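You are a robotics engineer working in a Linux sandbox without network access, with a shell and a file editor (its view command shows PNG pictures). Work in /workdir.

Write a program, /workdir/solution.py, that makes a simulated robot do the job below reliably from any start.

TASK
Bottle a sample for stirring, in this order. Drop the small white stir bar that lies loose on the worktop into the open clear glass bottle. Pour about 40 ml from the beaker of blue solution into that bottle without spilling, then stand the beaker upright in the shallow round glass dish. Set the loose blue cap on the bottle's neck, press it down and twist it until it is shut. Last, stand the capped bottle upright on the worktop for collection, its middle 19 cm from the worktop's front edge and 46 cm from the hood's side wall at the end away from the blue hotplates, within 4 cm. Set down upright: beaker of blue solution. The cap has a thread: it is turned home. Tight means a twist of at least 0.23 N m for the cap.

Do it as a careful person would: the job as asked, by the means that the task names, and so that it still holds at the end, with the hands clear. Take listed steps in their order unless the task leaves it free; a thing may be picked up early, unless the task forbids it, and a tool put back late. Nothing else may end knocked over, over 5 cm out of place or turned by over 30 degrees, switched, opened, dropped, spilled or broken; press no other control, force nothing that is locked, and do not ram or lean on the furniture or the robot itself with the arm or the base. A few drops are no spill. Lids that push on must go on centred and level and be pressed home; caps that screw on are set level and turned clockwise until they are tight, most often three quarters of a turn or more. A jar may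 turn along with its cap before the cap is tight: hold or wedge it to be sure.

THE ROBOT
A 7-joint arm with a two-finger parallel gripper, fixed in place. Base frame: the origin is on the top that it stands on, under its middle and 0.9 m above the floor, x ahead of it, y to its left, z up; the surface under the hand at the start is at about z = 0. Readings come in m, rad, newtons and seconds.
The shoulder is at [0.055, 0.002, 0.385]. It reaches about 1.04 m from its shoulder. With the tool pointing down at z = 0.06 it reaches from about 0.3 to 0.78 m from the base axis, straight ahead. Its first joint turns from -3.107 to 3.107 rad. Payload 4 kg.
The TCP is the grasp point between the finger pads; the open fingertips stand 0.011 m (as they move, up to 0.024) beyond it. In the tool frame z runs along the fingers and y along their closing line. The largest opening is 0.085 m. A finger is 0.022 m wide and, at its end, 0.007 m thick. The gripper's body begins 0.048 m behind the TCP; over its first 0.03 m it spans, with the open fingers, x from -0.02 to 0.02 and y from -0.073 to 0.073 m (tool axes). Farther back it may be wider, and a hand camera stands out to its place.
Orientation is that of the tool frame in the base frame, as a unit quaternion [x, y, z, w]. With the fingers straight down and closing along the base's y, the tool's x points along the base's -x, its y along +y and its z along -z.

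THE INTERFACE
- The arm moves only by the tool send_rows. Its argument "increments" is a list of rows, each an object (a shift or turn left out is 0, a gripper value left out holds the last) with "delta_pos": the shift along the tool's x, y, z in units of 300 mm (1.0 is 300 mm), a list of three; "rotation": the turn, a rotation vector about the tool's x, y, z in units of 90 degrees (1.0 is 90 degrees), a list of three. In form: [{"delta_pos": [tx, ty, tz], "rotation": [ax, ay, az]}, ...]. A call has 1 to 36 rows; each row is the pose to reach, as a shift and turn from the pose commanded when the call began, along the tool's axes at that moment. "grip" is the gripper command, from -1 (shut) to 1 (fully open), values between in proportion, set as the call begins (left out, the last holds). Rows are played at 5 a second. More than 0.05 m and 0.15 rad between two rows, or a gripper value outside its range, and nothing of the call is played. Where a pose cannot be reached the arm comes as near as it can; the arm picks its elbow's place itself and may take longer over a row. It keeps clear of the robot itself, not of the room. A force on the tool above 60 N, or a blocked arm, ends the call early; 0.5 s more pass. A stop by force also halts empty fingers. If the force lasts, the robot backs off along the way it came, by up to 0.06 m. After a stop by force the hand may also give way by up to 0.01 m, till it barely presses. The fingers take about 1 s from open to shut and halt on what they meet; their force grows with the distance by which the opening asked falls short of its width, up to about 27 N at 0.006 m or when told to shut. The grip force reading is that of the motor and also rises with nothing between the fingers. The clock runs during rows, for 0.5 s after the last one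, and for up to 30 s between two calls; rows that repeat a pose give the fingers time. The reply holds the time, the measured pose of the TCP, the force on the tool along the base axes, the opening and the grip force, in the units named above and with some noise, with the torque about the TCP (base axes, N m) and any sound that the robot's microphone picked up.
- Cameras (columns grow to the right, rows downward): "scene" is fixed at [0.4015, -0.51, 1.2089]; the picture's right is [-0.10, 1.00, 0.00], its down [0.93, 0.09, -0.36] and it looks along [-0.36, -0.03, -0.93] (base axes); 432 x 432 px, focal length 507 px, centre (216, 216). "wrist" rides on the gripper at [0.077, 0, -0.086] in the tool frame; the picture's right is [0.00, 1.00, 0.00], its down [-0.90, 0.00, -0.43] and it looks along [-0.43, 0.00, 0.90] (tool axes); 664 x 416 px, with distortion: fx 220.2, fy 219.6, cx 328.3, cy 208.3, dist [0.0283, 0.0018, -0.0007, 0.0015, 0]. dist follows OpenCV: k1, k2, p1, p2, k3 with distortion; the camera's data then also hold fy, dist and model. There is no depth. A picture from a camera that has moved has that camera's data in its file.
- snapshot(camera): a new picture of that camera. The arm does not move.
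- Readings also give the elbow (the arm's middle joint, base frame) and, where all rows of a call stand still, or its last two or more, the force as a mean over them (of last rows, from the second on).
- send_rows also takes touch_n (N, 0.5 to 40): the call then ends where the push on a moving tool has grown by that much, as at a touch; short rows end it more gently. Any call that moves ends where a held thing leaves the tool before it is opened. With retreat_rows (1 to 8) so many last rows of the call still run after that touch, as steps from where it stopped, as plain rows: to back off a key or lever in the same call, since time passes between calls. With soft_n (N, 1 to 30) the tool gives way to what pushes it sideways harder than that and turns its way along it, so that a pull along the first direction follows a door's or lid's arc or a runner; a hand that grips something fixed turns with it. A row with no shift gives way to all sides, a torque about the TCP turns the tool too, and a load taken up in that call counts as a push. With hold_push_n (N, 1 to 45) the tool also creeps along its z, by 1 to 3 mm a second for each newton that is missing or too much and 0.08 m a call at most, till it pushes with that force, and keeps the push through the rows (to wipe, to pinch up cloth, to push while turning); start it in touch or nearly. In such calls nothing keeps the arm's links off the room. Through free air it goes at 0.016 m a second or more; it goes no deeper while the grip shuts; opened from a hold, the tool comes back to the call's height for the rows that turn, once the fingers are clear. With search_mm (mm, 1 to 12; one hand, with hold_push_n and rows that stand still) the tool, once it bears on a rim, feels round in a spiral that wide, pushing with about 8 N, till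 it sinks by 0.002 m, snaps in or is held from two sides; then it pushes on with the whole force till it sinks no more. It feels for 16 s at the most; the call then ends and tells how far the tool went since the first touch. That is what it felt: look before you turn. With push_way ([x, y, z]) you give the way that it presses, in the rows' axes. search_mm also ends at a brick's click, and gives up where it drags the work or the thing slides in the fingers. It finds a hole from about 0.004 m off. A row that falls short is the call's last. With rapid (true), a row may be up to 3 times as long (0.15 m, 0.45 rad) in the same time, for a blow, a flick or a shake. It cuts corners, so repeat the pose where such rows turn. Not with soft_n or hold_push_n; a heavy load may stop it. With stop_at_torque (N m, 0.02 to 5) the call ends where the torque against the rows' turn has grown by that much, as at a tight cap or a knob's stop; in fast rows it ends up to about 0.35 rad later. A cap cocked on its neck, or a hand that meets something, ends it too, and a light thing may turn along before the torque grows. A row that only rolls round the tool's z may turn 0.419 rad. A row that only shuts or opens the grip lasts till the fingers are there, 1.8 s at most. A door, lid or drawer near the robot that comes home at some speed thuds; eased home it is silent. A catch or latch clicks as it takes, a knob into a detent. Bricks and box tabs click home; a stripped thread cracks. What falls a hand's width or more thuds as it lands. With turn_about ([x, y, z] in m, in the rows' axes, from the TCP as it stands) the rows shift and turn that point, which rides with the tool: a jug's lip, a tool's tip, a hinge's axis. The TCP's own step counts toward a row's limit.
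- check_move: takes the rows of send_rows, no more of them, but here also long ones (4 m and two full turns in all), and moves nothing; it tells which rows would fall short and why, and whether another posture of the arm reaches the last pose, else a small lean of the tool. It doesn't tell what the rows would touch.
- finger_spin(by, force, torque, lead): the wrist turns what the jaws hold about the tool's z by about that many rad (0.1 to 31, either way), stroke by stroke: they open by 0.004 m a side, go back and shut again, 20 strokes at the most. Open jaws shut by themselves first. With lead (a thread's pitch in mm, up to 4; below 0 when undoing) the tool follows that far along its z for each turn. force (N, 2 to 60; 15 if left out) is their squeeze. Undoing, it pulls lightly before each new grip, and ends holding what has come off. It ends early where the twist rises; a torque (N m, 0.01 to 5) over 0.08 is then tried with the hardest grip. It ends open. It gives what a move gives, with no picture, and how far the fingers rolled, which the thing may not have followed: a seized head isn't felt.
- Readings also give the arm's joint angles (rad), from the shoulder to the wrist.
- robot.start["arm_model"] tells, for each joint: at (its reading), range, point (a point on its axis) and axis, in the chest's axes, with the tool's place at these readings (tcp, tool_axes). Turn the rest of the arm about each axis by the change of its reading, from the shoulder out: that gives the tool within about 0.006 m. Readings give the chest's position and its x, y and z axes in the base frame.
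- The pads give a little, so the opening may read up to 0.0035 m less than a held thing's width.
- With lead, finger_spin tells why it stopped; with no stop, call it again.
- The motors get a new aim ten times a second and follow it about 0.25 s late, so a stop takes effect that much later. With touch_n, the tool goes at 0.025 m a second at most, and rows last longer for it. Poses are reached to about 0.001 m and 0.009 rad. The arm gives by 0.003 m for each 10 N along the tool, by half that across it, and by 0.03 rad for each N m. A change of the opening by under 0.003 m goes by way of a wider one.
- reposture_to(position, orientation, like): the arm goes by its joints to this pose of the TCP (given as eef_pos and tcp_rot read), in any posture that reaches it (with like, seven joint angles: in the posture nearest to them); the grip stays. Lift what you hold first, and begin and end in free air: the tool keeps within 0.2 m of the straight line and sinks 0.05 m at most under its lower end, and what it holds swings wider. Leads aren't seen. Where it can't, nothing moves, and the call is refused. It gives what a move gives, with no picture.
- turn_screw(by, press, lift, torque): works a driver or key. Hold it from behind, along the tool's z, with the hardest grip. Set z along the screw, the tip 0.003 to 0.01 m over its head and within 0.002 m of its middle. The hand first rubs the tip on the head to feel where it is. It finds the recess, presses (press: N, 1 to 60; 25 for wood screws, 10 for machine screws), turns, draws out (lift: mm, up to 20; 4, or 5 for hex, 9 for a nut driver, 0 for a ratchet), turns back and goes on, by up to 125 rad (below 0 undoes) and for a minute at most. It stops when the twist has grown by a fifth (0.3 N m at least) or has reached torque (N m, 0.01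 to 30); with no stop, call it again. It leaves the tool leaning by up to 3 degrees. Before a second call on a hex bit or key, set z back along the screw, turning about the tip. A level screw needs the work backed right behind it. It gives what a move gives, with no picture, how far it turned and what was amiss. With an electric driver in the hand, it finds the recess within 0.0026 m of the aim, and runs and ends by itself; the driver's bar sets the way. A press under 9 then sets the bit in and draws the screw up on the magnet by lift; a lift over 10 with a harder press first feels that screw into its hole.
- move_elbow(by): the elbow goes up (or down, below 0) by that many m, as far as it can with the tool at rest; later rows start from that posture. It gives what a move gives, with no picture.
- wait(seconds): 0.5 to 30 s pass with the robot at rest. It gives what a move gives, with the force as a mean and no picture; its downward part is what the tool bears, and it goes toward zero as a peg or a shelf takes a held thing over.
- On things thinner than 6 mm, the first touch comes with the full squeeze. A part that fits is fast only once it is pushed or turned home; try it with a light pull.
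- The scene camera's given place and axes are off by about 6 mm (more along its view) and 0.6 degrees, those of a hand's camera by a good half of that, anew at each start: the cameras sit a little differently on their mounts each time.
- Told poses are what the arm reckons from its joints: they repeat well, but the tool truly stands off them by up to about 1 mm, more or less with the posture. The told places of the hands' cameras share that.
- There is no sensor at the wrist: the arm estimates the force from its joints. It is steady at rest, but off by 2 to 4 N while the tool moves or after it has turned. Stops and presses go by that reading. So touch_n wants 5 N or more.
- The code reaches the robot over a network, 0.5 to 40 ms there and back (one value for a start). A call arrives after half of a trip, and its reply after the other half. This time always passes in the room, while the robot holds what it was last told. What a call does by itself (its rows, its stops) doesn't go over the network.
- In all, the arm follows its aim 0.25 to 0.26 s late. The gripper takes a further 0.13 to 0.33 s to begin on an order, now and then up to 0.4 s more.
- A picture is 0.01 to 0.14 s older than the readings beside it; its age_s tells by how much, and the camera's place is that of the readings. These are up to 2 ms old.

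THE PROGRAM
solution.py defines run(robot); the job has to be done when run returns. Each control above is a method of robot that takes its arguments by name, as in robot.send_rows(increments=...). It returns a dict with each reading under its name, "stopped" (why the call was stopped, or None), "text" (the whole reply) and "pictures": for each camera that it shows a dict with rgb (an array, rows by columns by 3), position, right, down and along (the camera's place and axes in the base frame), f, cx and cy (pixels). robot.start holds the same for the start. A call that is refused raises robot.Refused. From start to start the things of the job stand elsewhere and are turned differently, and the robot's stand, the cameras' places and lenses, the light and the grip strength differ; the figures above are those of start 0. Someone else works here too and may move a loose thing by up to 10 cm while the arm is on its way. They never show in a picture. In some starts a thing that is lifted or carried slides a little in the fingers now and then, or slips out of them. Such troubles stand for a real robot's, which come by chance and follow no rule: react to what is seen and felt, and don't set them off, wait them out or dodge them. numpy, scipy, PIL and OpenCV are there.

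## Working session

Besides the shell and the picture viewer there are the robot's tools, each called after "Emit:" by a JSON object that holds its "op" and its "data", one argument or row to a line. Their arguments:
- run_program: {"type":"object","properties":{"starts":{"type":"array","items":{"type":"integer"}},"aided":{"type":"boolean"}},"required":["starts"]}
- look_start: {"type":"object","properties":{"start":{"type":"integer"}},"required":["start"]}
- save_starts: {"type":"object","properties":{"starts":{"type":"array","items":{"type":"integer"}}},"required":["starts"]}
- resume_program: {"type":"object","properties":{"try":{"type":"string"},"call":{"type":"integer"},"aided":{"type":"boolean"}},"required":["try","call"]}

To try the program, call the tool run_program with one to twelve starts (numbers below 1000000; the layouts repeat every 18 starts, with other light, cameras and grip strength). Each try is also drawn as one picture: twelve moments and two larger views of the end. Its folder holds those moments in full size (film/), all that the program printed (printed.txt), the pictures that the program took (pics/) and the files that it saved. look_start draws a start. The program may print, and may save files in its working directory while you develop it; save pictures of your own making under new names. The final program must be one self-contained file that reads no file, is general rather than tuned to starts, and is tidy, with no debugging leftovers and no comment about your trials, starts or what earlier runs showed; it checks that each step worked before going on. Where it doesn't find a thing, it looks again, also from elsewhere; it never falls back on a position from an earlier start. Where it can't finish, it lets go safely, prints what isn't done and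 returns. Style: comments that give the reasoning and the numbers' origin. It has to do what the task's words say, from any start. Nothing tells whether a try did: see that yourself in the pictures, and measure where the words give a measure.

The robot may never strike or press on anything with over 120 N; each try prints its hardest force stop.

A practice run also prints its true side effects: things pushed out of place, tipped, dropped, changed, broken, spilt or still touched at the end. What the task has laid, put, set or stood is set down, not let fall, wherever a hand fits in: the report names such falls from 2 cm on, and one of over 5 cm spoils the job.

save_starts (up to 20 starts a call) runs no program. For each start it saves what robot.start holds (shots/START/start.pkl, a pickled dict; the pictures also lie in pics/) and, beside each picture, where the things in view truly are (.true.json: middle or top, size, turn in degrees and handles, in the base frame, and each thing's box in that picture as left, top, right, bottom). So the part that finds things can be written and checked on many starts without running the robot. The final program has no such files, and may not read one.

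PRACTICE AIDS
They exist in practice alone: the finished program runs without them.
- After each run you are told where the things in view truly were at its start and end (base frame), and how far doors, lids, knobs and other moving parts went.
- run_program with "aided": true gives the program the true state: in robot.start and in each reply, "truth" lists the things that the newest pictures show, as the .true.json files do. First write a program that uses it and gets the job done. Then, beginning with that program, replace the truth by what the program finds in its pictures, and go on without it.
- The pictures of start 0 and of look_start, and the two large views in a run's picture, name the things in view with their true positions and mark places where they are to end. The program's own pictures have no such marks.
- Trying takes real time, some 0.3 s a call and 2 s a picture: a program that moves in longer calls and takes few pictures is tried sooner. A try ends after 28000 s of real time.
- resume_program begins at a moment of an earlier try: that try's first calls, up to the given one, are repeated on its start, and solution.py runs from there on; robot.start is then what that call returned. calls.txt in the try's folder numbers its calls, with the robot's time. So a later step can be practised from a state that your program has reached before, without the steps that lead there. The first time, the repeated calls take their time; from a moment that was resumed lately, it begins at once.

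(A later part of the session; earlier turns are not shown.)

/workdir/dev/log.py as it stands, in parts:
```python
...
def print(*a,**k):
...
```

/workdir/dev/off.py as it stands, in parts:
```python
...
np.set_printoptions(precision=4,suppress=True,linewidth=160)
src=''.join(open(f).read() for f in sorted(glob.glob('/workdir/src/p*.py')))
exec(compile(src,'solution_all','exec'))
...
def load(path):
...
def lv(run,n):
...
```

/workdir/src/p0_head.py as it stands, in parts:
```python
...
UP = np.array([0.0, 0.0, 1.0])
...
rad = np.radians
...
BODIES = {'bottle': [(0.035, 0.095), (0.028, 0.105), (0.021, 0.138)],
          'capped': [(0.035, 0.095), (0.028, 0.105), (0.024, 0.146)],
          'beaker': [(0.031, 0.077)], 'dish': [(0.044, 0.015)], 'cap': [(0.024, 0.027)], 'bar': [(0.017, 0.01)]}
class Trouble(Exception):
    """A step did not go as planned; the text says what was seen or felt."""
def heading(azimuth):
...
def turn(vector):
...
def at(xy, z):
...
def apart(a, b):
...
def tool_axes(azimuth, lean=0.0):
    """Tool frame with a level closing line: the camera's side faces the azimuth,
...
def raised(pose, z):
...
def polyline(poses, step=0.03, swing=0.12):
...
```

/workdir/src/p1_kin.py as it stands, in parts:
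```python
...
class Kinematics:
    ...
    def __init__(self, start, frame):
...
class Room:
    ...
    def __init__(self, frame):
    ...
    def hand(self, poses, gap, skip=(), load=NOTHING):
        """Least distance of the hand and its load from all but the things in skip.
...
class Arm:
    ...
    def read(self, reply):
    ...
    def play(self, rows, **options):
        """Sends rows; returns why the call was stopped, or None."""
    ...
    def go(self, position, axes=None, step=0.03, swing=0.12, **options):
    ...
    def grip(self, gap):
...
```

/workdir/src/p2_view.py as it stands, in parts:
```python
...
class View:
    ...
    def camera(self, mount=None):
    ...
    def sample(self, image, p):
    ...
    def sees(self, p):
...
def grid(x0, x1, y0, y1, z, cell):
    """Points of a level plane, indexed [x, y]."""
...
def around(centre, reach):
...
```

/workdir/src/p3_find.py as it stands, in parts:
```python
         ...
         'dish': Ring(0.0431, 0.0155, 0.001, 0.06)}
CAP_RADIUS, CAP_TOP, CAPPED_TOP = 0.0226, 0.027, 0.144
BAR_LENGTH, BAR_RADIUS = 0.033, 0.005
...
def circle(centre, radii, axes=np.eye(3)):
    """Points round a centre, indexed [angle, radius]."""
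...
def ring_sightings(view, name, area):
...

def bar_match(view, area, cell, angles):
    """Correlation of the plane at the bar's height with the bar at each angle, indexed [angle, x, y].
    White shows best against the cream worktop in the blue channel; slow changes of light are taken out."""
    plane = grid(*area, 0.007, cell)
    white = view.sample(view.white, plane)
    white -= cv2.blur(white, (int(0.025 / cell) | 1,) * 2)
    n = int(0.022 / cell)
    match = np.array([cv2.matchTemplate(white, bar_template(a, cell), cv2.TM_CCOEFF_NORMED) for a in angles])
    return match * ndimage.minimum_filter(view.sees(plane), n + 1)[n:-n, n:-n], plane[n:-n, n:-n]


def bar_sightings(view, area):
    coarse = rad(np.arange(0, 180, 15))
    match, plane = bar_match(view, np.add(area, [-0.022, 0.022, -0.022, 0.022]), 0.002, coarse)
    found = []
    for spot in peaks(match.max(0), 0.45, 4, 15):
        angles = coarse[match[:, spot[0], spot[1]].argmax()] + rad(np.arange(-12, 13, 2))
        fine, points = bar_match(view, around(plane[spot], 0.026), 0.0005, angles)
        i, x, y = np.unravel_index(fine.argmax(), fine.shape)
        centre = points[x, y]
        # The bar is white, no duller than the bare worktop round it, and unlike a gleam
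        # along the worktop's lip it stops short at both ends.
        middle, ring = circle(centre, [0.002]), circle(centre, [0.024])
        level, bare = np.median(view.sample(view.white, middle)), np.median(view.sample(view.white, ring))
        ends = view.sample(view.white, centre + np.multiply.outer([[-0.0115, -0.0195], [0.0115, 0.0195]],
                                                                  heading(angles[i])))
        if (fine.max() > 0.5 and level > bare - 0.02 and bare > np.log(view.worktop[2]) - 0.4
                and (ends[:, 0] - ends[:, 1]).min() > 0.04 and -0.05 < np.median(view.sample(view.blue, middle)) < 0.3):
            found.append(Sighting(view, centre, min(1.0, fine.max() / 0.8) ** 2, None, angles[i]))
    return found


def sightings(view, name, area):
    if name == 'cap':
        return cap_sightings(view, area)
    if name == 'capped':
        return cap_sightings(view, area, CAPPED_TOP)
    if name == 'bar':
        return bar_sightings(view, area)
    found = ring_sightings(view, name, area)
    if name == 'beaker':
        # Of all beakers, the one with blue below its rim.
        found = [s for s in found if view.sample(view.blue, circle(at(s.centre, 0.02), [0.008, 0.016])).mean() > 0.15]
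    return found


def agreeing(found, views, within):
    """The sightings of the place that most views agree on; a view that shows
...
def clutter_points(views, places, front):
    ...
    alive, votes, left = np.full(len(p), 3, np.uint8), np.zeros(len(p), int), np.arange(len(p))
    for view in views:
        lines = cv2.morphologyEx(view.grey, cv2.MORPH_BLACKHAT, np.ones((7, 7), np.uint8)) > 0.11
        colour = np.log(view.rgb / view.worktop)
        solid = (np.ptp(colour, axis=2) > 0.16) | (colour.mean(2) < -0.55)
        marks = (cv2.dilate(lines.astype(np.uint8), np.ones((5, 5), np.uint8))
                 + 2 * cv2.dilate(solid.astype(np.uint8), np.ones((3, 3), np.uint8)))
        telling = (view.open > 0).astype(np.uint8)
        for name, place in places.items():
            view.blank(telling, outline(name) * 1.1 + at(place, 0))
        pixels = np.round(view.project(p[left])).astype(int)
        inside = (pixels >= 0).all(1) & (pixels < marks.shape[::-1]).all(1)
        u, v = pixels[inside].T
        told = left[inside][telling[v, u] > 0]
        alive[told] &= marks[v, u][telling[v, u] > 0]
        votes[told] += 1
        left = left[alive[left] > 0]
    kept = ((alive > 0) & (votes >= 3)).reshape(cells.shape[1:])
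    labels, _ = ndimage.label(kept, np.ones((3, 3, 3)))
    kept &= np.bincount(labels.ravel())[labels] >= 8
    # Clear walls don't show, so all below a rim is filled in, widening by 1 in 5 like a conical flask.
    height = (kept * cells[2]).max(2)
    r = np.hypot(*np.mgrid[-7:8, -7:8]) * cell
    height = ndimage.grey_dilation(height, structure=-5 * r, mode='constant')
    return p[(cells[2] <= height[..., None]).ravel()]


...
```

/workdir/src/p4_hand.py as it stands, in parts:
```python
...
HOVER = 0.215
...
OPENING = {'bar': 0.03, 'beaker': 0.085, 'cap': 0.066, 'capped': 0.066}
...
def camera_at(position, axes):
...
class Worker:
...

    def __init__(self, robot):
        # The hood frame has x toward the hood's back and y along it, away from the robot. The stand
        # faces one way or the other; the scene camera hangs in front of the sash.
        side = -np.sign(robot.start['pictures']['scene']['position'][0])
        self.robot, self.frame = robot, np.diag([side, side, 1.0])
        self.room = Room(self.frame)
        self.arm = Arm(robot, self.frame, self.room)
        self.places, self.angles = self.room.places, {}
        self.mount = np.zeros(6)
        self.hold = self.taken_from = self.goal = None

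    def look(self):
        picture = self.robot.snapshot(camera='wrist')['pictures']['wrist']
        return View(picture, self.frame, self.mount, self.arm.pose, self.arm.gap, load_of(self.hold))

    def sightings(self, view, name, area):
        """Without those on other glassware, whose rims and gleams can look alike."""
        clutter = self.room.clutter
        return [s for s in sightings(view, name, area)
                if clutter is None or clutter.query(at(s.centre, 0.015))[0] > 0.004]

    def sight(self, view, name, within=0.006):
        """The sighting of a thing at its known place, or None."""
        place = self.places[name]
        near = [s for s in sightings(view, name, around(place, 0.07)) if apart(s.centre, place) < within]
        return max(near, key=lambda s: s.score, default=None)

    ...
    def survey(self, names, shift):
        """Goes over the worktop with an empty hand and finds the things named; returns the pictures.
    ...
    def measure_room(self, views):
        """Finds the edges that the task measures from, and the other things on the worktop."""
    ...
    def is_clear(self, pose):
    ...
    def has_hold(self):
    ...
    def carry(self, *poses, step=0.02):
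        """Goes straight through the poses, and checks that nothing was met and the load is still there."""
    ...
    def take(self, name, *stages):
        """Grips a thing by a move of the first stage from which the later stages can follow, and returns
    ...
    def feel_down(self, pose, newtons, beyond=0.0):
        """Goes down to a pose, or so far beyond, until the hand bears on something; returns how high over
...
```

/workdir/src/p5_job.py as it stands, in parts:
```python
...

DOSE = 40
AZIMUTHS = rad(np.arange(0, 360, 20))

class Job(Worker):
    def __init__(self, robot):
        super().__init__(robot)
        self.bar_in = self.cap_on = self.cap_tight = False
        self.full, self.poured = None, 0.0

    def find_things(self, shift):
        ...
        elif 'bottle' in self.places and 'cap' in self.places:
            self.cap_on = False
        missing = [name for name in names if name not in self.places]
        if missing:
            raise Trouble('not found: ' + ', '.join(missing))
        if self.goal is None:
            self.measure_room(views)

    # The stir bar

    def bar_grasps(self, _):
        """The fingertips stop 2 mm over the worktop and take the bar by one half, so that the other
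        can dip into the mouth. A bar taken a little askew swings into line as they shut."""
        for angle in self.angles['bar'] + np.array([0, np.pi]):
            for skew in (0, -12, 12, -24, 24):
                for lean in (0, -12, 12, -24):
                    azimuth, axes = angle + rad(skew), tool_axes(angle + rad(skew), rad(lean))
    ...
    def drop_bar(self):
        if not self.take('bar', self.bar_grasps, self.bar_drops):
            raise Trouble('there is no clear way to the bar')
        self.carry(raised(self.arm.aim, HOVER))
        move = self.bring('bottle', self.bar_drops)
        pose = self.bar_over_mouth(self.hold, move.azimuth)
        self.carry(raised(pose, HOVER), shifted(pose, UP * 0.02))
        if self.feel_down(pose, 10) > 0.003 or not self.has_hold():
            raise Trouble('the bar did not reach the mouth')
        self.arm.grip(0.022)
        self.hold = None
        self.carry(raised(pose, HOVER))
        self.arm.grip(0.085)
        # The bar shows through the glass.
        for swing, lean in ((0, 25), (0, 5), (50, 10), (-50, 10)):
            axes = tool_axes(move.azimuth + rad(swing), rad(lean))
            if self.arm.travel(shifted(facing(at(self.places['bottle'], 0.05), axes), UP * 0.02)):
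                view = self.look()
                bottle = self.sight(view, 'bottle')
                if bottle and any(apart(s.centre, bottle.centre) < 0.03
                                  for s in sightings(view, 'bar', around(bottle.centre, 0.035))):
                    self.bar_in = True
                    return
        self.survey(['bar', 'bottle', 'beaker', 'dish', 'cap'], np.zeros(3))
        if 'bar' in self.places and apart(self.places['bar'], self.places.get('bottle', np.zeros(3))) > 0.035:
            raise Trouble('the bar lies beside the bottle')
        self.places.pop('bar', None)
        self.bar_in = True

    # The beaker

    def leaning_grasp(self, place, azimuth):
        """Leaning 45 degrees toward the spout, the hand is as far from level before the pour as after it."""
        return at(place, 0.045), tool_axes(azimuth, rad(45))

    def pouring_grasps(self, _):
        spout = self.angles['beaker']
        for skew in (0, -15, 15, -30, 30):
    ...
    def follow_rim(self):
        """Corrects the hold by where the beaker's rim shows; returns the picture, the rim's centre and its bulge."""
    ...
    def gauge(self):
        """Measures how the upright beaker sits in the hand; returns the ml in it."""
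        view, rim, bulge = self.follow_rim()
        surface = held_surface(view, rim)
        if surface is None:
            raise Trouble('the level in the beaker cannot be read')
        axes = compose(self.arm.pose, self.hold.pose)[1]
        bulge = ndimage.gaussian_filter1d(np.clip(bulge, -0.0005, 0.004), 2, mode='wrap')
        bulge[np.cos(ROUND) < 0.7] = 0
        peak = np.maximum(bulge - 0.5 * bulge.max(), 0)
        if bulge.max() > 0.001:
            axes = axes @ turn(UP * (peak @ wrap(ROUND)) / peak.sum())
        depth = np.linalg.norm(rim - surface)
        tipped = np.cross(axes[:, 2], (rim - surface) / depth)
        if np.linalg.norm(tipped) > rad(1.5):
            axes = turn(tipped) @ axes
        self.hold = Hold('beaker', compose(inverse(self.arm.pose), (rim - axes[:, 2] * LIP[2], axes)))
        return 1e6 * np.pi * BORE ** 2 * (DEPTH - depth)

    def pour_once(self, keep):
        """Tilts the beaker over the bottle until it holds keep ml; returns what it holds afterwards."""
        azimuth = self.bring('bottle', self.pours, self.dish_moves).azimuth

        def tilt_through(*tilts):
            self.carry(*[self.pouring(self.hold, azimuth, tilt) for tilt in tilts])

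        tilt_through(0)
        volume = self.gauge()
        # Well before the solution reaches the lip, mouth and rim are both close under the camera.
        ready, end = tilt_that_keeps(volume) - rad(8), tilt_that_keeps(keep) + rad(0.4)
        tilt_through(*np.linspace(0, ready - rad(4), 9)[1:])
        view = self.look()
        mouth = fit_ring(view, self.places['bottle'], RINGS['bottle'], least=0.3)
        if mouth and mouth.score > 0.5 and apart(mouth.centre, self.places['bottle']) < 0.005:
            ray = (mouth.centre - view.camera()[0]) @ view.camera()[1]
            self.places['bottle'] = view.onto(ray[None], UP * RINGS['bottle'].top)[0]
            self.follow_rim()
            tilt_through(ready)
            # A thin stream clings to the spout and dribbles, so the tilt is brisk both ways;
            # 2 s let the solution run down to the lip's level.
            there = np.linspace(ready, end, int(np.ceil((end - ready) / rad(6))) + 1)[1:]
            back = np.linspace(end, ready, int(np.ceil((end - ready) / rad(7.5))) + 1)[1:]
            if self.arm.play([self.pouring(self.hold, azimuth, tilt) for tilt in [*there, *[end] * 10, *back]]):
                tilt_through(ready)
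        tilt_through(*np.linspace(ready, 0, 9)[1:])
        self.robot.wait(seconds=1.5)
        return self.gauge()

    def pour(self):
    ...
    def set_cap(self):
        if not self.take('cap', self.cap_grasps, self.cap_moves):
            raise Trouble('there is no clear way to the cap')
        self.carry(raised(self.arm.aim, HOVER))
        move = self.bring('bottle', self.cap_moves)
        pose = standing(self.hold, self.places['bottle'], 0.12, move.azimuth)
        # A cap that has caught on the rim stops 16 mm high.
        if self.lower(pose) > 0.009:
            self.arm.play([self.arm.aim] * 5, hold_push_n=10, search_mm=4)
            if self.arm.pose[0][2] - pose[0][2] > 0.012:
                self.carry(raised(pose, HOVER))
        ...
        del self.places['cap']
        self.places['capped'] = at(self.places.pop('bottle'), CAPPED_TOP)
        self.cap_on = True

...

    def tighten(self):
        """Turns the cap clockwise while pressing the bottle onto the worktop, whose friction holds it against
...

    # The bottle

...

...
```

```bash
cd /workdir && cat > dev/ed.py <<'E'
def sub(path, a, b):
    s=open(path).read(); assert s.count(a)==1,(path,a[:80],s.count(a)); open(path,'w').write(s.replace(a,b))
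def between(path, a, b, new):
    s=open(path).read(); assert s.count(a)==1,(path,a,s.count(a)); i=s.index(a); j=s.index(b,i+1) if b else len(s); open(path,'w').write(s[:i]+new+s[j:])
p0,p1,p2,p3,p4,p5=['/workdir/src/'+n for n in ('p0_head.py','p1_kin.py','p2_view.py','p3_find.py','p4_hand.py','p5_job.py')]
E
python3 - <<'E'
exec(open('/workdir/dev/ed.py').read())
sub(p3,'''def bar_match(view, area, cell, angles):
    """Correlation of the plane at the bar's height with the bar at each angle, indexed [angle, x, y].
    White shows best against the cream worktop in the blue channel; slow changes of light are taken out."""
    plane = grid(*area, 0.007, cell)
    white = view.sample(view.white, plane)
    white -= cv2.blur(white, (int(0.025 / cell) | 1,) * 2)
''','''def bar_match(view, area, cell, angles, darkest):
    """Correlation of the plane at the bar's height with the bar at each angle, indexed [angle, x, y].
    White shows best against the cream worktop in the blue channel; slow changes of light are taken out."""
    plane, window = grid(*area, 0.007, cell), (int(0.025 / cell) | 1,) * 2
    white = view.sample(view.white, plane)
    for _ in range(2):
        white = np.maximum(white, cv2.blur(white, window) - darkest)
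    white -= cv2.blur(white, window)
''')
sub(p3,'''def bar_sightings(view, area):
''','''def bar_sightings(view, area, darkest=9.0):
    """Lines count as no darker than darkest (log of brightness), which helps among the bottle's black rims."""
''')
sub(p3,"0.002, coarse)","0.002, coarse, darkest)")
sub(p3,"0.0005, angles)","0.0005, angles, darkest)")
sub(p3,"CAP_RADIUS, CAP_TOP, CAPPED_TOP = 0.0226, 0.027, 0.144","# The cap's top is so high on the worktop, loose on the neck, and screwed home.\nCAP_RADIUS, CAP_TOP, LOOSE_TOP, HOME_TOP = 0.0226, 0.027, 0.147, 0.143")
sub(p3,"def sightings(view, name, area):","def sightings(view, name, area, capped_top):")
sub(p3,"area, CAPPED_TOP)","area, capped_top)")
sub(p3,'''    return p[(cells[2] <= height[..., None]).ravel()]''','''    for name, place in places.items():
        height[np.hypot(cells[0, ..., 0] - place[0], cells[1, ..., 0] - place[1]) < BODIES[name][0][0] + 0.008] = 0
    return p[(cells[2] <= height[..., None]).ravel()]''')
sub(p4,"sightings(view, name, area)\n                if clutter","sightings(view, name, area, self.capped_top)\n                if clutter")
sub(p4,"near = [s for s in sightings(view, name, around(place, 0.07))","near = [s for s in self.sightings(view, name, around(place, 0.07))")
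sub(p4,"        self.mount = np.zeros(6)\n","        self.mount = np.zeros(6)\n        self.capped_top = LOOSE_TOP\n")
between(p5,"        # The bar shows through the glass.","    # The beaker",'''        self.bar_let_go = True
        self.bar_in = self.bar_shows_in_bottle(move.azimuth)
        if not self.bar_in:
            raise Trouble('the bar does not show in the bottle')

    def bar_shows_in_bottle(self, azimuth):
        """Looks through the glass from beside the neck. Gleams shift from view to view, the bar does not."""
        bottle, views, found = self.places['bottle'], [], []
        for swing, off in ((0, 0.08), (25, 0.1), (-25, 0.1), (0, 0.12), (15, 0.06), (-15, 0.06)):
            over = at(bottle - off * heading(azimuth + rad(swing)), 0.325)
            pose = camera_at(over, tool_axes(azimuth, rad(40)))
            if self.is_clear(pose):
                self.carry(pose)
                views.append(self.look())
                found += [s for s in bar_sightings(views[-1], around(bottle, 0.03), 0.07) if apart(s.centre, bottle) < 0.028]
                if agreeing(found, views, 0.005):
                    return bool(self.sight(views[-1], 'bottle'))
        return False

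''')
between(p5,"    def __init__(self, robot):\n        super()","    # The stir bar",'''    def __init__(self, robot):
        super().__init__(robot)
        self.bar_let_go = self.bar_in = self.cap_on = self.cap_tight = False
        self.full, self.poured = None, 0.0

    def find_things(self, shift):
        """Surveys the worktop, and takes from it how the last step has ended."""
        places, names = self.places, ['beaker', 'dish', 'bottle', 'cap']
        views = self.survey(names + ['bar'] * (not self.bar_in) + ['capped'] * self.cap_on, shift)
        if 'capped' in places:
            names = ['beaker', 'dish', 'capped']
        elif 'bottle' in places and 'cap' in places:
            self.cap_on = False
        # A bar that was let go in the mouth and lies nowhere on the worktop is in the bottle.
        if self.bar_let_go and 'bottle' in places and apart(places.get('bar', places['bottle']), places['bottle']) < 0.035:
            self.bar_in = True
        self.bar_let_go = False
        names += ['bar'] * (not self.bar_in)
        for name in set(places) - set(names):
            del places[name]
        if missing := [name for name in names if name not in places]:
            raise Trouble('not found: ' + ', '.join(missing))
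        if self.goal is None:
            self.measure_room(views)

''')
sub(p5,'''        view, rim, bulge = self.follow_rim()
        surface''','''        self.robot.wait(seconds=1.5)
        view, rim, bulge = self.follow_rim()
        surface''')
sub(p5,'''"""Measures how the upright beaker sits in the hand; returns the ml in it."""''','''"""Lets the solution settle, and measures how the upright beaker sits in the hand; returns the ml in it."""''')
sub(p5,'''        self.robot.wait(seconds=1.5)
        return self.gauge()''','''        return self.gauge()''')
sub(p5,"at(self.places.pop('bottle'), CAPPED_TOP)","at(self.places.pop('bottle'), LOOSE_TOP)")
between(p5,"    def tighten(self):","    # The bottle",'''    def stroke(self, span, push):
        """Turns the gripped cap clockwise under a push and lets go; returns how far it sank and the last twist."""
        arm = self.arm
        arm.play([arm.aim] * 8, hold_push_n=push)
        start, axes = arm.aim
        # The push bends the arm outward, which would drag the bottle: the hand gives way by 0.8 mm a newton.
        eased = start + 0.0008 * at(arm.force, 0)
        turns = [(eased, axes @ turn(UP * angle)) for angle in (0.4, span)]
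        arm.play(polyline([arm.aim] + turns), hold_push_n=push)
        end, twist = arm.pose[0], arm.reply['torque'][2]
        # The torque reading has an offset that changes with the posture; the open hand tells it.
        arm.grip(OPENING['capped'])
        twist -= arm.reply['torque'][2]
        self.hold, self.places['capped'] = None, at(end, self.capped_top)
        # The push leaves the commanded pose up to 21 mm under the hand.
        arm.go(arm.aim[0] + UP * 0.028)
        arm.aim = arm.pose
        return start[2] - end[2], twist

    def tighten(self):
        """Turns the cap while pressing the bottle onto the worktop, whose friction holds it against a twist of
        about 0.011 N m for each newton. The pads begin to slide when the push reaches 0.95 of the grip force.
        The cap is tight when the thread has drawn it down and two strokes in a row end against that friction."""
        arm = self.arm
        move = self.take('capped', self.strokes)
        if not move:
            raise Trouble('there is no room to turn the cap')
        span, axes = move.azimuth, move.poses[1][1]
        push, twists = np.clip(0.87 * arm.reply['finger_force'], 23, 29), [0.0]
        for _ in range(int(rad(1400) / span)):
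            sunk, twist = self.stroke(span, push)
            print(f'stroke push {push:.0f} sunk {1000 * sunk:.2f} twist {twist:.2f}')
            self.thread_travel += sunk
            self.capped_top = max(HOME_TOP, LOOSE_TOP - self.thread_travel)
            twists.append(twist)
            if min(twists[-2:]) > 0.15 and self.thread_travel > 0.002:
                if max(twists[-2:]) > TIGHT + 0.02:
                    self.cap_tight = True
                    self.carry(raised(arm.aim, HOVER))
                    return
                push += 2
            arm.go(at(self.places['capped'], 0.152), axes, swing=0.14)
            self.feel_down((at(self.places['capped'], 0.143), axes), 10)
            arm.grip(0)
            self.hold = move.hold
            if not self.has_hold():
                raise Trouble('the fingers did not find the cap again')
        raise Trouble('the cap does not come tight')

''')
sub(p5,"DOSE = 40\n","DOSE, TIGHT = 40, 0.23\n")
sub(p5,"        self.full, self.poured = None, 0.0\n","        self.full, self.poured, self.thread_travel = None, 0.0, 0.0\n")
E
cat src/p*.py dev/log.py > solution.py; python3 -c "import ast;ast.parse(open('solution.py').read())"
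```

```text
(no output)
```

Emit:
{"op": "run_program", "data": {
  "starts": [0,7,13,17],
  "aided": true
}}

```text
start 0: the program ran to its end; ended at 522 s after 257 calls; force stops 0; side effects: none; picture: runs/019_start0/film.png
truly, at the start (base frame, m): long stir bar middle [-0.096, -0.405, 0.005], turned -52.0 degrees; sample bottle middle [0.001, -0.498, 0.068], turned 71.0 degrees; beaker of blue solution middle [-0.103, -0.641, 0.038], turned -70.0 degrees; glass dish middle [0.051, -0.802, 0.007], turned -54.0 degrees; hood worktop front top [-0.015, -0.41, 0.0], turned 90.0 degrees; conical flask middle [-0.21, -0.38, 0.073], turned 90.0 degrees; lab beaker middle [-0.21, -0.26, 0.048], turned 130.0 degrees
truly, at the end (base frame, m): sample bottle middle [-0.02, -0.604, 0.068], turned 173.0 degrees; beaker of blue solution middle [0.053, -0.803, 0.042], turned 149.0 degrees; glass dish middle [0.051, -0.802, 0.007], turned -54.0 degrees; hood worktop front top [-0.015, -0.41, 0.0], turned 90.0 degrees; cap middle [-0.02, -0.604, 0.129], turned 132.0 degrees; teaspoon middle [-0.18, -0.75, 0.007], turned 95.0 degrees; conical flask middle [-0.21, -0.38, 0.073], turned 90.0 degrees; jar lid middle [-0.31, -0.775, 0.09], turned 90.0 degrees; digital scale tare button middle [-0.174, -0.865, 0.019], slid to -0.0 (shut 0.0, open 0.002); sponge middle [-0.325, -0.635, 0.016]; salt jar middle [-0.31, -0.775, 0.047], turned 90.0 degrees; cork ring middle [-0.335, -0.52, 0.015], turned 90.0 degrees; small funnel middle [-0.33, -0.38, 0.048], turned 90.0 degrees; lab beaker middle [-0.21, -0.26, 0.048], turned 130.0 degrees; bottle cap middle [-0.45, -0.615, 0.127], turned 76.0 degrees; digital scale middle [-0.26, -0.92, 0.009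], turned 90.0 degrees
truly, parts that move: water valve turns from 0 (shut) to 180 (open) degrees: 0 at the start, 0 to 0 on the way, 0 at the end; digital scale tare button slides from 0 (shut) to 2 (open) mm: -0 at the start, -0 to -0 on the way, -0 at the end; hood fan switch turns from -11 (shut) to 11 (open) degrees: 11 at the start, 11 to 11 on the way, 11 at the end; hood light switch turns from -11 (shut) to 11 (open) degrees: 11 at the start, 11 to 11 on the way, 11 at the end; dial turns from 0 (shut) to 355 (open) degrees: 0 at the start, 0 to 0 on the way, 0 at the end; nitrogen valve turns from 0 (shut) to 180 (open) degrees: 0 at the start, 0 to 0 on the way, 0 at the end
Next: drop the stir bar into the bottle.
Trouble: the bar does not show in the bottle.
Next: pour 40 ml into the bottle.
Next: stand the beaker in the dish.
Next: set the cap on the bottle.
Next: tighten the cap.
stroke push 23 sunk 2.10 twist 0.04
stroke push 23 sunk 2.10 twist 0.03
stroke push 23 sunk 1.00 twist 0.15
stroke push 23 sunk 0.50 twist 0.28
Next: stand the bottle at its place.
Trouble: the beaker is not where it was.
Next: stand the bottle at its place.
Done, with 38 ml poured.
clock 521.7 looks 78 real 834 cpu 104

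start 7: the program ran to its end; ended at 332 s after 162 calls; force stops 0; side effects: none; picture: runs/019_start7/film.png
truly, at the start (base frame, m): long stir bar middle [-0.101, 0.559, 0.005], turned -75.0 degrees; sample bottle middle [0.032, 0.562, 0.068], turned -82.0 degrees; beaker of blue solution middle [0.002, 0.781, 0.038], turned 143.0 degrees; glass dish middle [-0.047, 0.899, 0.007], turned -145.0 degrees; hood worktop front top [0.015, 0.46, 0.0], turned -90.0 degrees
truly, at the end (base frame, m): sample bottle middle [0.019, 0.654, 0.068], turned 38.0 degrees; beaker of blue solution middle [-0.047, 0.9, 0.042], turned -91.0 degrees; glass dish middle [-0.047, 0.899, 0.007], turned -145.0 degrees; hood worktop front top [0.015, 0.46, 0.0], turned -90.0 degrees; cap middle [0.019, 0.654, 0.129], turned -30.0 degrees; teaspoon middle [0.18, 0.8, 0.007], turned -85.0 degrees; conical flask middle [0.21, 0.43, 0.073], turned -90.0 degrees; digital scale tare button middle [0.174, 0.915, 0.019], slid to -0.0 (shut 0.0, open 0.002); lab beaker middle [0.21, 0.31, 0.048], turned -50.0 degrees; bottle cap middle [0.45, 0.665, 0.127], turned -104.0 degrees; digital scale middle [0.26, 0.97, 0.009], turned -90.0 degrees
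truly, parts that move: water valve turns from 0 (shut) to 180 (open) degrees: 0 at the start, 0 to 0 on the way, 0 at the end; digital scale tare button slides from 0 (shut) to 2 (open) mm: -0 at the start, -0 to -0 on the way, -0 at the end; hood fan switch turns from -11 (shut) to 11 (open) degrees: 11 at the start, 11 to 11 on the way, 11 at the end; dial turns from 0 (shut) to 355 (open) degrees: 0 at the start, 0 to 0 on the way, 0 at the end; nitrogen valve turns from 0 (shut) to 180 (open) degrees: 0 at the start, 0 to 0 on the way, 0 at the end; hood light switch turns from -11 (shut) to 11 (open) degrees: 11 at the start, 11 to 11 on the way, 11 at the end
Next: drop the stir bar into the bottle.
Next: pour 40 ml into the bottle.
Next: stand the beaker in the dish.
Next: set the cap on the bottle.
Next: tighten the cap.
stroke push 23 sunk 3.30 twist -0.04
stroke push 23 sunk 5.90 twist 0.06
stroke push 23 sunk 6.70 twist 0.28
stroke push 23 sunk 11.00 twist 0.17
Next: stand the bottle at its place.
Done, with 42 ml poured.
clock 332.2 looks 39 real 556 cpu 56

start 13: the program ran to its end; ended at 346 s after 169 calls; force stops 0; side effects: none; picture: runs/019_start13/film.png
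truly, at the start (base frame, m): long stir bar middle [0.111, 0.312, 0.005], turned 54.0 degrees; sample bottle middle [0.021, 0.515, 0.068], turned -106.0 degrees; beaker of blue solution middle [0.045, 0.415, 0.038], turned 41.0 degrees; glass dish middle [0.017, 0.859, 0.007], turned 74.0 degrees; hood worktop front top [0.015, 0.41, 0.0], turned -90.0 degrees; conical flask middle [0.21, 0.38, 0.073], turned -90.0 degrees; lab beaker middle [0.21, 0.26, 0.048], turned -50.0 degrees; small funnel middle [0.33, 0.38, 0.048], turned -90.0 degrees; cork ring middle [0.335, 0.52, 0.015], turned -90.0 degrees; test tube middle [0.458, 0.408, 0.079], turned 107.0 degrees; test tube middle [0.458, 0.468, 0.079], turned 119.0 degrees; test tube middle [0.454, 0.499, 0.079], turned 158.0 degrees; bottle cap middle [0.45, 0.615, 0.127], turned -104.0 degrees; test tube middle [0.454, 0.529, 0.079], turned 158.0 degrees; cap middle [0.01, 0.62, 0.013], turned -90.0 degrees; beaker of water middle [0.21, 0.15, 0.048], turned -90.0 degrees
truly, at the end (base frame, m): sample bottle middle [0.022, 0.604, 0.068], turned 13.0 degrees; beaker of blue solution middle [0.017, 0.86, 0.042], turned -61.0 degrees; glass dish middle [0.017, 0.859, 0.007], turned 74.0 degrees; hood worktop front top [0.015, 0.41, 0.0], turned -90.0 degrees; cap middle [0.022, 0.604, 0.129], turned -33.0 degrees; teaspoon middle [0.18, 0.75, 0.007], turned -85.0 degrees; conical flask middle [0.21, 0.38, 0.073], turned -90.0 degrees; jar lid middle [0.31, 0.775, 0.09], turned -90.0 degrees; digital scale tare button middle [0.174, 0.865, 0.019], slid to -0.0 (shut 0.0, open 0.002); sponge middle [0.325, 0.635, 0.016]; salt jar middle [0.31, 0.775, 0.047], turned -90.0 degrees; cork ring middle [0.335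, 0.52, 0.015], turned -90.0 degrees; small funnel middle [0.33, 0.38, 0.048], turned -90.0 degrees; lab beaker middle [0.21, 0.26, 0.048], turned -50.0 degrees; bottle cap middle [0.45, 0.615, 0.127], turned -104.0 degrees; digital scale middle [0.26, 0.92, 0.009], turned -90.0 degrees
truly, parts that move: water valve turns from 0 (shut) to 180 (open) degrees: 0 at the start, 0 to 0 on the way, 0 at the end; digital scale tare button slides from 0 (shut) to 2 (open) mm: -0 at the start, -0 to -0 on the way, -0 at the end; hood fan switch turns from -11 (shut) to 11 (open) degrees: 11 at the start, 11 to 11 on the way, 11 at the end; hood light switch turns from -11 (shut) to 11 (open) degrees: 11 at the start, 11 to 11 on the way, 11 at the end; dial turns from 0 (shut) to 355 (open) degrees: 0 at the start, 0 to 0 on the way, 0 at the end; nitrogen valve turns from 0 (shut) to 180 (open) degrees: 0 at the start, 0 to 0 on the way, 0 at the end
Next: drop the stir bar into the bottle.
Next: pour 40 ml into the bottle.
Next: stand the beaker in the dish.
Next: set the cap on the bottle.
Next: tighten the cap.
stroke push 23 sunk 2.20 twist 0.02
stroke push 23 sunk 2.80 twist 0.08
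stroke push 23 sunk 2.40 twist 0.23
stroke push 23 sunk 10.10 twist 0.33
Next: stand the bottle at its place.
Done, with 41 ml poured.
clock 346.1 looks 43 real 579 cpu 48

start 17: the program ran to its end; ended at 386 s after 206 calls; force stops 0; side effects: none; picture: runs/019_start17/film.png
truly, at the start (base frame, m): long stir bar middle [0.036, 0.258, 0.005], turned 157.0 degrees; sample bottle middle [0.018, 0.548, 0.068], turned -179.0 degrees; beaker of blue solution middle [0.116, 0.58, 0.038], turned -82.0 degrees; glass dish middle [0.003, 0.735, 0.007], turned 39.0 degrees; hood worktop front top [0.015, 0.41, 0.0], turned -90.0 degrees; conical flask middle [0.21, 0.38, 0.073], turned -90.0 degrees; lab beaker middle [0.21, 0.26, 0.048], turned -50.0 degrees
truly, at the end (base frame, m): sample bottle middle [0.02, 0.605, 0.068], turned -70.0 degrees; beaker of blue solution middle [0.003, 0.735, 0.042], turned -96.0 degrees; glass dish middle [0.003, 0.735, 0.007], turned 39.0 degrees; hood worktop front top [0.015, 0.41, 0.0], turned -90.0 degrees; cap middle [0.02, 0.605, 0.129], turned -48.0 degrees; teaspoon middle [0.18, 0.75, 0.007], turned -85.0 degrees; conical flask middle [0.21, 0.38, 0.073], turned -90.0 degrees; jar lid middle [0.31, 0.775, 0.09], turned -90.0 degrees; digital scale tare button middle [0.174, 0.865, 0.019], slid to -0.0 (shut 0.0, open 0.002); sponge middle [0.325, 0.635, 0.016]; salt jar middle [0.31, 0.775, 0.047], turned -90.0 degrees; cork ring middle [0.335, 0.52, 0.015], turned -90.0 degrees; small funnel middle [0.33, 0.38, 0.048], turned -90.0 degrees; lab beaker middle [0.21, 0.26, 0.048], turned -50.0 degrees; bottle cap middle [0.45, 0.615, 0.127], turned -104.0 degrees; digital scale middle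 [0.26, 0.92, 0.009], turned -90.0 degrees
truly, parts that move: water valve turns from 0 (shut) to 180 (open) degrees: 0 at the start, 0 to 0 on the way, 0 at the end; digital scale tare button slides from 0 (shut) to 2 (open) mm: -0 at the start, -0 to -0 on the way, -0 at the end; hood fan switch turns from -11 (shut) to 11 (open) degrees: 11 at the start, 11 to 11 on the way, 11 at the end; dial turns from 0 (shut) to 355 (open) degrees: 0 at the start, 0 to 0 on the way, 0 at the end; nitrogen valve turns from 0 (shut) to 180 (open) degrees: 0 at the start, 0 to 0 on the way, 0 at the end
Next: drop the stir bar into the bottle.
Next: pour 40 ml into the bottle.
Trouble: the arm was stopped: stopped in row 8: the held thing left the tool; the commanded pose is now the measured one.
Next: pour 40 ml into the bottle.
Next: stand the beaker in the dish.
Next: set the cap on the bottle.
Next: tighten the cap.
stroke push 29 sunk 2.50 twist 0.05
stroke push 29 sunk 3.10 twist 0.07
stroke push 29 sunk 1.80 twist 0.32
stroke push 29 sunk 1.30 twist 0.25
Next: stand the bottle at its place.
Done, with 35 ml poured.
clock 386.3 looks 60 real 779 cpu 81
```

```bash
cd /workdir; awk '/Next: pour/{f=1} /Next: stand the beaker/{f=0} f' runs/019_start17/log.txt | grep -v "^CALL\|END plan\|^LOOK [0-9]*$" | cut -c1-150 | awk 'NR<24 || !/^  /'; for s in 0 7 13 17; do echo $s; grep FOUND runs/019_start$s/log.txt | head -1 | sed 's/.*mount/mount/';  awk '/Next: set the cap/{f=1} /Next: tighten/{f=0} f' runs/019_start$s/log.txt | grep "HELD\|stopped\|went" | cut -c1-140; done
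```

```text
>> Next: pour 40 ml into the bottle.
  108.3 [0.1154, 0.5798, 0.2146] az126 l45 gap 0.0852 ff 0.2 F [-0.9, -1.5, 0.8] Tz -0.21
  109.2 [0.115, 0.5796, 0.2145] az126 l45 gap 0.0852 ff 0.1 F [-0.6, -1.4, 0.7] Tz -0.08
  109.9 [0.1151, 0.5796, 0.2145] az126 l45 gap 0.0852 ff 0.1 F [-0.5, -1.0, 0.8] Tz -0.1
LOOK 22 beaker[-1, -1] dish[0, 0] bottle[-1, 0] cap[-1, 0]
END undisturbed True 0.4s
  112.2 [0.1155, 0.5793, 0.1051] az126 l45 gap 0.0852 ff 0.1 F [-0.6, 1.3, -0.4] Tz 0.05
LOOK 23 beaker[0, -1] dish[0, 0] bottle[-1, 0] cap[-1, 0]
END sight ([0.1159, 0.5786, 0.077], np.float64(0.89)) 0.1s
  115.7 [0.1158, 0.5793, 0.0449] az126 l45 gap 0.0852 ff 0.1 F [0.2, -1.7, 0.8] Tz 0.01
END feel_down -9.999999999999593e-05 0.0s
  117.9 [0.1159, 0.5792, 0.0452] az126 l45 gap 0.0556 ff 38.8 F [0.2, -1.8, 0.6] Tz -0.01
END take  1.4s
  119.9 [0.1157, 0.5795, 0.1609] az126 l45 gap 0.0 ff 19.8 F [0.6, -1.2, 1.2] Tz -0.03 stopped in row 8: the held thing left the tool; the commanded p
>> Trouble: the arm was stopped: stopped in row 8: the held thing left the tool; the commanded pose is now the measured one.
  121.2 [0.1155, 0.5783, 0.2137] az126 l45 gap 0.0 ff 29.5 F [0.1, -1.2, 0.6] Tz -0.17
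  123.2 [0.1156, 0.5783, 0.2135] az126 l45 gap 0.0852 ff 0.1 F [-0.1, -1.2, 0.7] Tz -0.2
END empty_hand  0.0s
  128.0 [-0.0222, 0.3887, 0.2473] az90 l15 gap 0.0852 ff 0.0 F [0.6, -2.1, -1.0] Tz -0.03
  128.9 [-0.022, 0.3886, 0.2471] az90 l15 gap 0.0852 ff 0.1 F [0.9, -2.4, -1.1] Tz -0.02
  133.2 [0.0676, 0.366, 0.253] az20 l20 gap 0.0852 ff 0.2 F [0.5, -3.9, -2.0] Tz 0.23
  134.2 [0.0676, 0.3656, 0.2527] az20 l20 gap 0.0852 ff 0.1 F [1.0, -3.5, -1.0] Tz 0.24
  136.6 [-0.1196, 0.5184, 0.2323] az30 l20 gap 0.0852 ff 0.0 F [0.0, -5.4, -2.1] Tz 0.35
FOUND {'beaker': [0.1171, 0.579], 'dish': [0.0024, 0.7349], 'bottle': [0.0176, 0.548], 'cap': [0.009, 0.6203]} {'beaker': 104, 'bar': -21} mount [-1.2
>> Next: pour 40 ml into the bottle.
LOOK 36 beaker[-1, -1] dish[-1, 0] bottle[0, 0] cap[-1, 0]
END undisturbed True 0.5s
LOOK 37 beaker[-1, -2] dish[-1, 0] bottle[0, 0] cap[-1, 0]
END sight ([0.1178, 0.5786, 0.077], np.float64(0.9)) 0.1s
END feel_down -0.0001999999999999988 0.0s
END take  2.3s
LOOK 38 dish[-1, 0] bottle[0, 0] cap[-1, 0] HELD [-0.3, -0.8, 1.3] yaw -81.0/104 tilt 1/0
END gauge 80.4 0.1s
LOOK 39 dish[-1, 0] bottle[0, 0] cap[-1, 0] HELD [0.4, -2.1, -3.2] yaw -80.0/100 tilt 1/0
END undisturbed True 0.3s
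END bring  0.8s
LOOK 40 dish[-1, 0] bottle[0, 0] cap[-1, 0] HELD [-0.7, -2.2, -2.8] yaw -80.0/100 tilt 1/0
END gauge 81.4 0.1s
LOOK 41 dish[-1, 0] bottle[0, 0] cap[-1, 0] HELD [0.7, -3.3, -1.3] yaw -80.0/100 tilt 40/41
LOOK 42 dish[-1, 0] bottle[0, 0] cap[-1, 0] HELD [0.7, -3.3, -1.3] yaw -80.0/100 tilt 40/41
LOOK 43 dish[-1, 0] bottle[0, 0] cap[-1, 0] HELD [0.4, -2.0, -3.4] yaw -80.0/100 tilt 1/0
END gauge 46.6 0.1s
LOOK 44 dish[-1, 0] bottle[0, 0] cap[-1, 0] HELD [-0.1, -1.4, -2.5] yaw -81.0/100 tilt 1/0
END undisturbed True 0.4s
END bring  0.7s
LOOK 45 dish[-1, 0] bottle[0, -1] cap[-1, 0] HELD [-0.6, -1.9, -3.2] yaw -81.0/100 tilt 1/0
END gauge 47.0 0.1s
LOOK 46 dish[-1, 0] bottle[0, -1] cap[-1, 0] HELD [1.0, -3.6, -0.1] yaw -85.0/100 tilt 51/53
LOOK 47 dish[-1, 0] bottle[0, 1] cap[-1, 0] HELD [0.0, -3.6, -0.1] yaw -85.0/100 tilt 51/53
LOOK 48 dish[-1, 0] bottle[0, 1] cap[-1, 0] HELD [0.8, -2.8, -2.4] yaw -83.0/100 tilt 2/0
END gauge 45.2 0.1s
0
mount [2.5, 0.3, -0.5, -2.8, 7.0, -4.2] goal [0.021 0.604 0.   ]
LOOK 60 dish[2, 0] bottle[0, 0] beaker[3, 0] HELD [-0.2, -0.3, 0.1] yaw 90.0/-180 tilt 0/0
  323.6 [-0.0001, 0.4975, 0.1465] az0 l0 gap 0.0469 ff 26.6 F [-1.3, 0.4, 0.4] Tz 0.02 stopped in row 16: the force on the tool changed by a
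7
mount [5.8, -0.3, -7.5, 1.0, 1.9, 3.6] goal [0.021 0.654 0.   ]
LOOK 34 dish[1, 0] bottle[0, 1] beaker[1, -1] HELD [1.2, 1.3, -0.1] yaw -90.0/60 tilt 0/0
  223.8 [0.0331, 0.5634, 0.1469] az60 l-0 gap 0.0467 ff 23.0 F [-0.3, 0.9, -0.6] Tz 0.08 stopped in row 16: the force on the tool changed by
13
mount [4.2, -1.0, -1.8, 6.3, 3.0, -2.3] goal [0.021 0.604 0.   ]
LOOK 38 dish[1, 0] bottle[0, 1] beaker[1, -2] HELD [-0.2, 0.4, 0.0] yaw -90.0/60 tilt 0/0
  241.6 [0.0208, 0.5148, 0.1467] az60 l0 gap 0.0468 ff 25.2 F [0.4, -1.5, 0.4] Tz -0.09 stopped in row 15: the force on the tool changed by 
17
mount [-1.2, 0.1, -8.0, -5.9, -1.4, 0.7] goal [0.019 0.604 0.   ]
LOOK 55 dish[0, 0] bottle[0, 1] beaker[-1, -1] HELD [-1.1, 0.3, -0.6] yaw -90.0/60 tilt 0/0
  275.8 [0.019, 0.5488, 0.1471] az60 l-10 gap 0.0468 ff 38.7 F [0.0, 0.3, 0.0] Tz 0.13 stopped in row 16: the force on the tool changed by a
```

```bash
cd /workdir && for s in 0 7; do awk '/Next: tighten/{f=1} /Next: stand the bottle/{f=0} f' runs/019_start$s/log.txt | grep "^  " | grep "gap 0.04\|az-1[67]" | cut -c1-110 ; echo; done;  awk '/Next: stand the bottle/{f=1} /Trouble: the beaker/{f=0} f' runs/019_start0/log.txt | grep -v "^  " | cut -c1-120; grep -B14 "Trouble: the bar" runs/019_start0/log.txt | cut -c1-120 | grep -v "^  "
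```

```text
  339.7 [-0.0003, 0.4979, 0.144] az40 l0 gap 0.0465 ff 26.7 F [0.3, -1.1, -1.3] Tz 0.18
  341.8 [0.0001, 0.4983, 0.1441] az40 l0 gap 0.0465 ff 27.2 F [-0.9, -6.6, 20.2] Tz 0.05
  347.6 [0.0, 0.4967, 0.142] az-130 l-1 gap 0.0465 ff 26.5 F [0.3, 5.8, 22.4] Tz -0.89
  358.8 [0.0002, 0.4966, 0.1425] az40 l0 gap 0.0469 ff 26.5 F [-0.5, -0.2, 1.5] Tz -0.18
  360.9 [0.0003, 0.4973, 0.1428] az40 l-0 gap 0.0469 ff 27.1 F [-2.4, -4.9, 20.8] Tz -0.2
  366.7 [-0.0002, 0.4959, 0.1407] az-130 l-1 gap 0.0469 ff 26.3 F [1.5, 5.9, 20.4] Tz -0.97
  377.5 [-0.0003, 0.4959, 0.1428] az40 l0 gap 0.0465 ff 26.4 F [-0.9, -0.6, 1.4] Tz 0.02
  379.6 [-0.0001, 0.4963, 0.1427] az40 l0 gap 0.0465 ff 26.2 F [-2.0, -7.1, 20.8] Tz -0.08
  385.4 [-0.0005, 0.494, 0.1417] az-130 l-1 gap 0.0465 ff 26.4 F [1.5, 1.1, 25.6] Tz -0.72
  396.0 [-0.0002, 0.4937, 0.1428] az40 l-0 gap 0.0465 ff 26.4 F [-0.2, -0.5, 0.0] Tz 0.02
  398.1 [0.0, 0.4943, 0.1428] az40 l-0 gap 0.0465 ff 26.6 F [-1.8, -6.7, 20.3] Tz 0.0
  403.9 [0.0005, 0.4919, 0.1423] az-130 l-1 gap 0.0465 ff 26.2 F [2.2, 3.5, 24.5] Tz -0.61

  241.3 [0.0324, 0.5628, 0.1436] az100 l-0 gap 0.0465 ff 22.3 F [0.4, -0.6, -0.7] Tz 0.06
  243.4 [0.032, 0.5645, 0.1438] az100 l0 gap 0.0465 ff 22.8 F [0.4, -5.7, 19.6] Tz -0.07
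  249.2 [0.0326, 0.5616, 0.1405] az-70 l-1 gap 0.0465 ff 22.8 F [2.7, -3.5, 21.7] Tz -0.12
  259.8 [0.0322, 0.5616, 0.1435] az100 l0 gap 0.0467 ff 22.3 F [0.3, 0.2, -0.6] Tz -0.05
  261.9 [0.0319, 0.5636, 0.1402] az100 l1 gap 0.0467 ff 23.5 F [-0.1, -4.4, 18.1] Tz 0.01
  267.6 [0.0326, 0.561, 0.1343] az-70 l-1 gap 0.0467 ff 22.2 F [-0.3, -2.4, 21.4] Tz 0.01
  278.3 [0.0325, 0.5607, 0.1429] az100 l0 gap 0.0465 ff 22.5 F [-2.0, -0.5, -1.5] Tz 0.03
  280.4 [0.0326, 0.5635, 0.1429] az100 l1 gap 0.0465 ff 22.7 F [-1.1, -4.7, 18.9] Tz 0.06
  286.2 [0.0311, 0.5621, 0.1362] az-69 l-1 gap 0.0465 ff 22.3 F [-2.0, -1.2, 22.0] Tz 0.27
  296.6 [0.031, 0.5627, 0.1431] az100 l-0 gap 0.0467 ff 22.4 F [-0.9, 0.5, -0.6] Tz 0.15
  298.8 [0.0304, 0.5648, 0.1389] az100 l-0 gap 0.0467 ff 22.7 F [-0.5, -4.5, 18.4] Tz 0.19
  304.5 [0.0307, 0.565, 0.1279] az-70 l-1 gap 0.0465 ff 20.3 F [0.0, 0.6, 21.0] Tz 0.24

>> Next: stand the bottle at its place.
CALL take ['capped']
CALL plan []
END plan cost 0.0000 1.2s
CALL undisturbed ['capped']
LOOK 63 dish[2, 0] beaker[3, 0] capped[0, 0]
CALL seek ['beaker']
>> Next: stand the bottle at its place.
CALL take ['capped']
CALL plan []
END plan cost 0.0000 0.3s
CALL undisturbed ['capped']
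LOOK 76 beaker[0, 2] dish[1, 0] capped[0, 1]
END undisturbed True 0.4s
LOOK 77 beaker[0, 2] dish[1, 0] capped[0, 0]
CALL sight ['capped']
END sight ([0.0011, 0.4922, 0.143], np.float64(0.89)) 0.0s
CALL feel_down [10]
END feel_down -9.999999999998899e-05 0.0s
END take  1.0s
CALL plan []
END plan cost 0.0000 0.0s
CALL feel_down [6, 0.012]
END feel_down 0.0 0.0s
CALL release []
END release  0.0s
CALL undisturbed ['capped']
LOOK 78 beaker[0, 2] dish[1, 0] capped[1, 0]
END undisturbed True 0.5s
>> Done, with 38 ml poured.
LOOK 26 beaker[0, 1] dish[1, 0] bottle[-1, 0] cap[0, 0]
LOOK 27 beaker[0, 1] dish[1, 0] bottle[-1, 0] cap[0, 0]
LOOK 28 beaker[0, 1] dish[1, 0] bottle[-1, 0] cap[0, 0]
LOOK 29 beaker[0, 1] dish[1, 0] bottle[-1, 0] cap[0, 0]
LOOK 30 beaker[0, 1] dish[1, 0] bottle[-1, 0] cap[0, 0]
LOOK 31 beaker[0, 1] dish[1, 0] bottle[-1, 0] cap[0, 0]
>> Trouble: the bar does not show in the bottle.
```

```bash
cd /workdir && python3 dev/vm.py 4 1.2 178,30,498,330 019_start0:26,27,28,29,30,31,63,64; cat > dev/t7.py <<'E'
exec(open('/workdir/dev/off.py').read())
for n in range(26,32):
    v,P,h,T=lv('019_start0',n); c=P['bottle']; t=T.get('long stir bar',{}).get('centre')
    print(n,t,[(round(float(s.score),2),(1000*(s.centre-c)[:2]).round()) for s in bar_sightings(v,around(c,0.03),0.07)])
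for n in range(56,66):
    v,P,h,T=lv('019_start0',n)
    if 'beaker' in P:
        c=P['beaker']; print(n,v.camera()[0].round(2),v.sees(circle(c,[0.03])).mean().round(2),[(round(float(s.score),2),(1000*(s.centre-c)).round(),v.sample(v.blue, circle(at(s.centre, 0.02), [0.008, 0.016])).mean().round(2)) for s in ring_sightings(v,'beaker',around(c,0.1))])
E
python3 dev/t7.py; grep -n "" runs/019_start7/calls.txt | sed -n 108,128p | cut -c1-120
```

```text
26 [-0.01, -0.517, 0.022] []
27 [-0.01, -0.517, 0.022] []
28 [-0.01, -0.517, 0.022] []
29 [-0.01, -0.517, 0.022] []
30 [-0.01, -0.517, 0.022] []
31 [-0.01, -0.517, 0.022] []
56 [-0.04  0.8   0.33] 1.0 [(0.94, array([-0., -0.,  0.]), np.float32(0.84))]
57 [-0.04  0.8   0.33] 1.0 [(0.96, array([ 0., -0.,  0.]), np.float32(0.83))]
58 [0.09 0.62 0.3 ] 1.0 [(0.92, array([-2.,  4.,  0.]), np.float32(1.0)), (0.43, array([ 36., -38.,  -0.]), np.float32(0.12))]
59 [0.09 0.62 0.17] 0.47 [(0.62, array([ 53., -72.,  -0.]), np.float32(0.02))]
60 [0.04 0.5  0.3 ] 0.82 [(0.94, array([-1.,  6.,  0.]), np.float32(0.59))]
61 [0.06 0.55 0.3 ] 0.0 []
62 [0.06 0.55 0.29] 0.0 []
63 [0.08 0.49 0.3 ] 1.0 [(0.94, array([-3.,  7.,  0.]), np.float32(0.64))]
108:108 218.7 s send_rows
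109:109 220.0 s send_rows
110:110 223.8 s send_rows
111:111 224.9 s send_rows
112:112 226.4 s send_rows
113:113 233.4 s reposture_to
114:114 234.3 s send_rows
115:115 235.0 s send_rows
116:116 235.1 s snapshot
117:117 236.3 s send_rows
118:118 236.3 s snapshot
119:119 239.7 s send_rows
120:120 241.3 s send_rows
121:121 243.4 s send_rows
122:122 249.2 s send_rows
123:123 250.9 s send_rows
124:124 251.8 s send_rows
125:125 256.9 s send_rows
126:126 258.0 s send_rows
127:127 259.8 s send_rows
128:128 261.9 s send_rows
```

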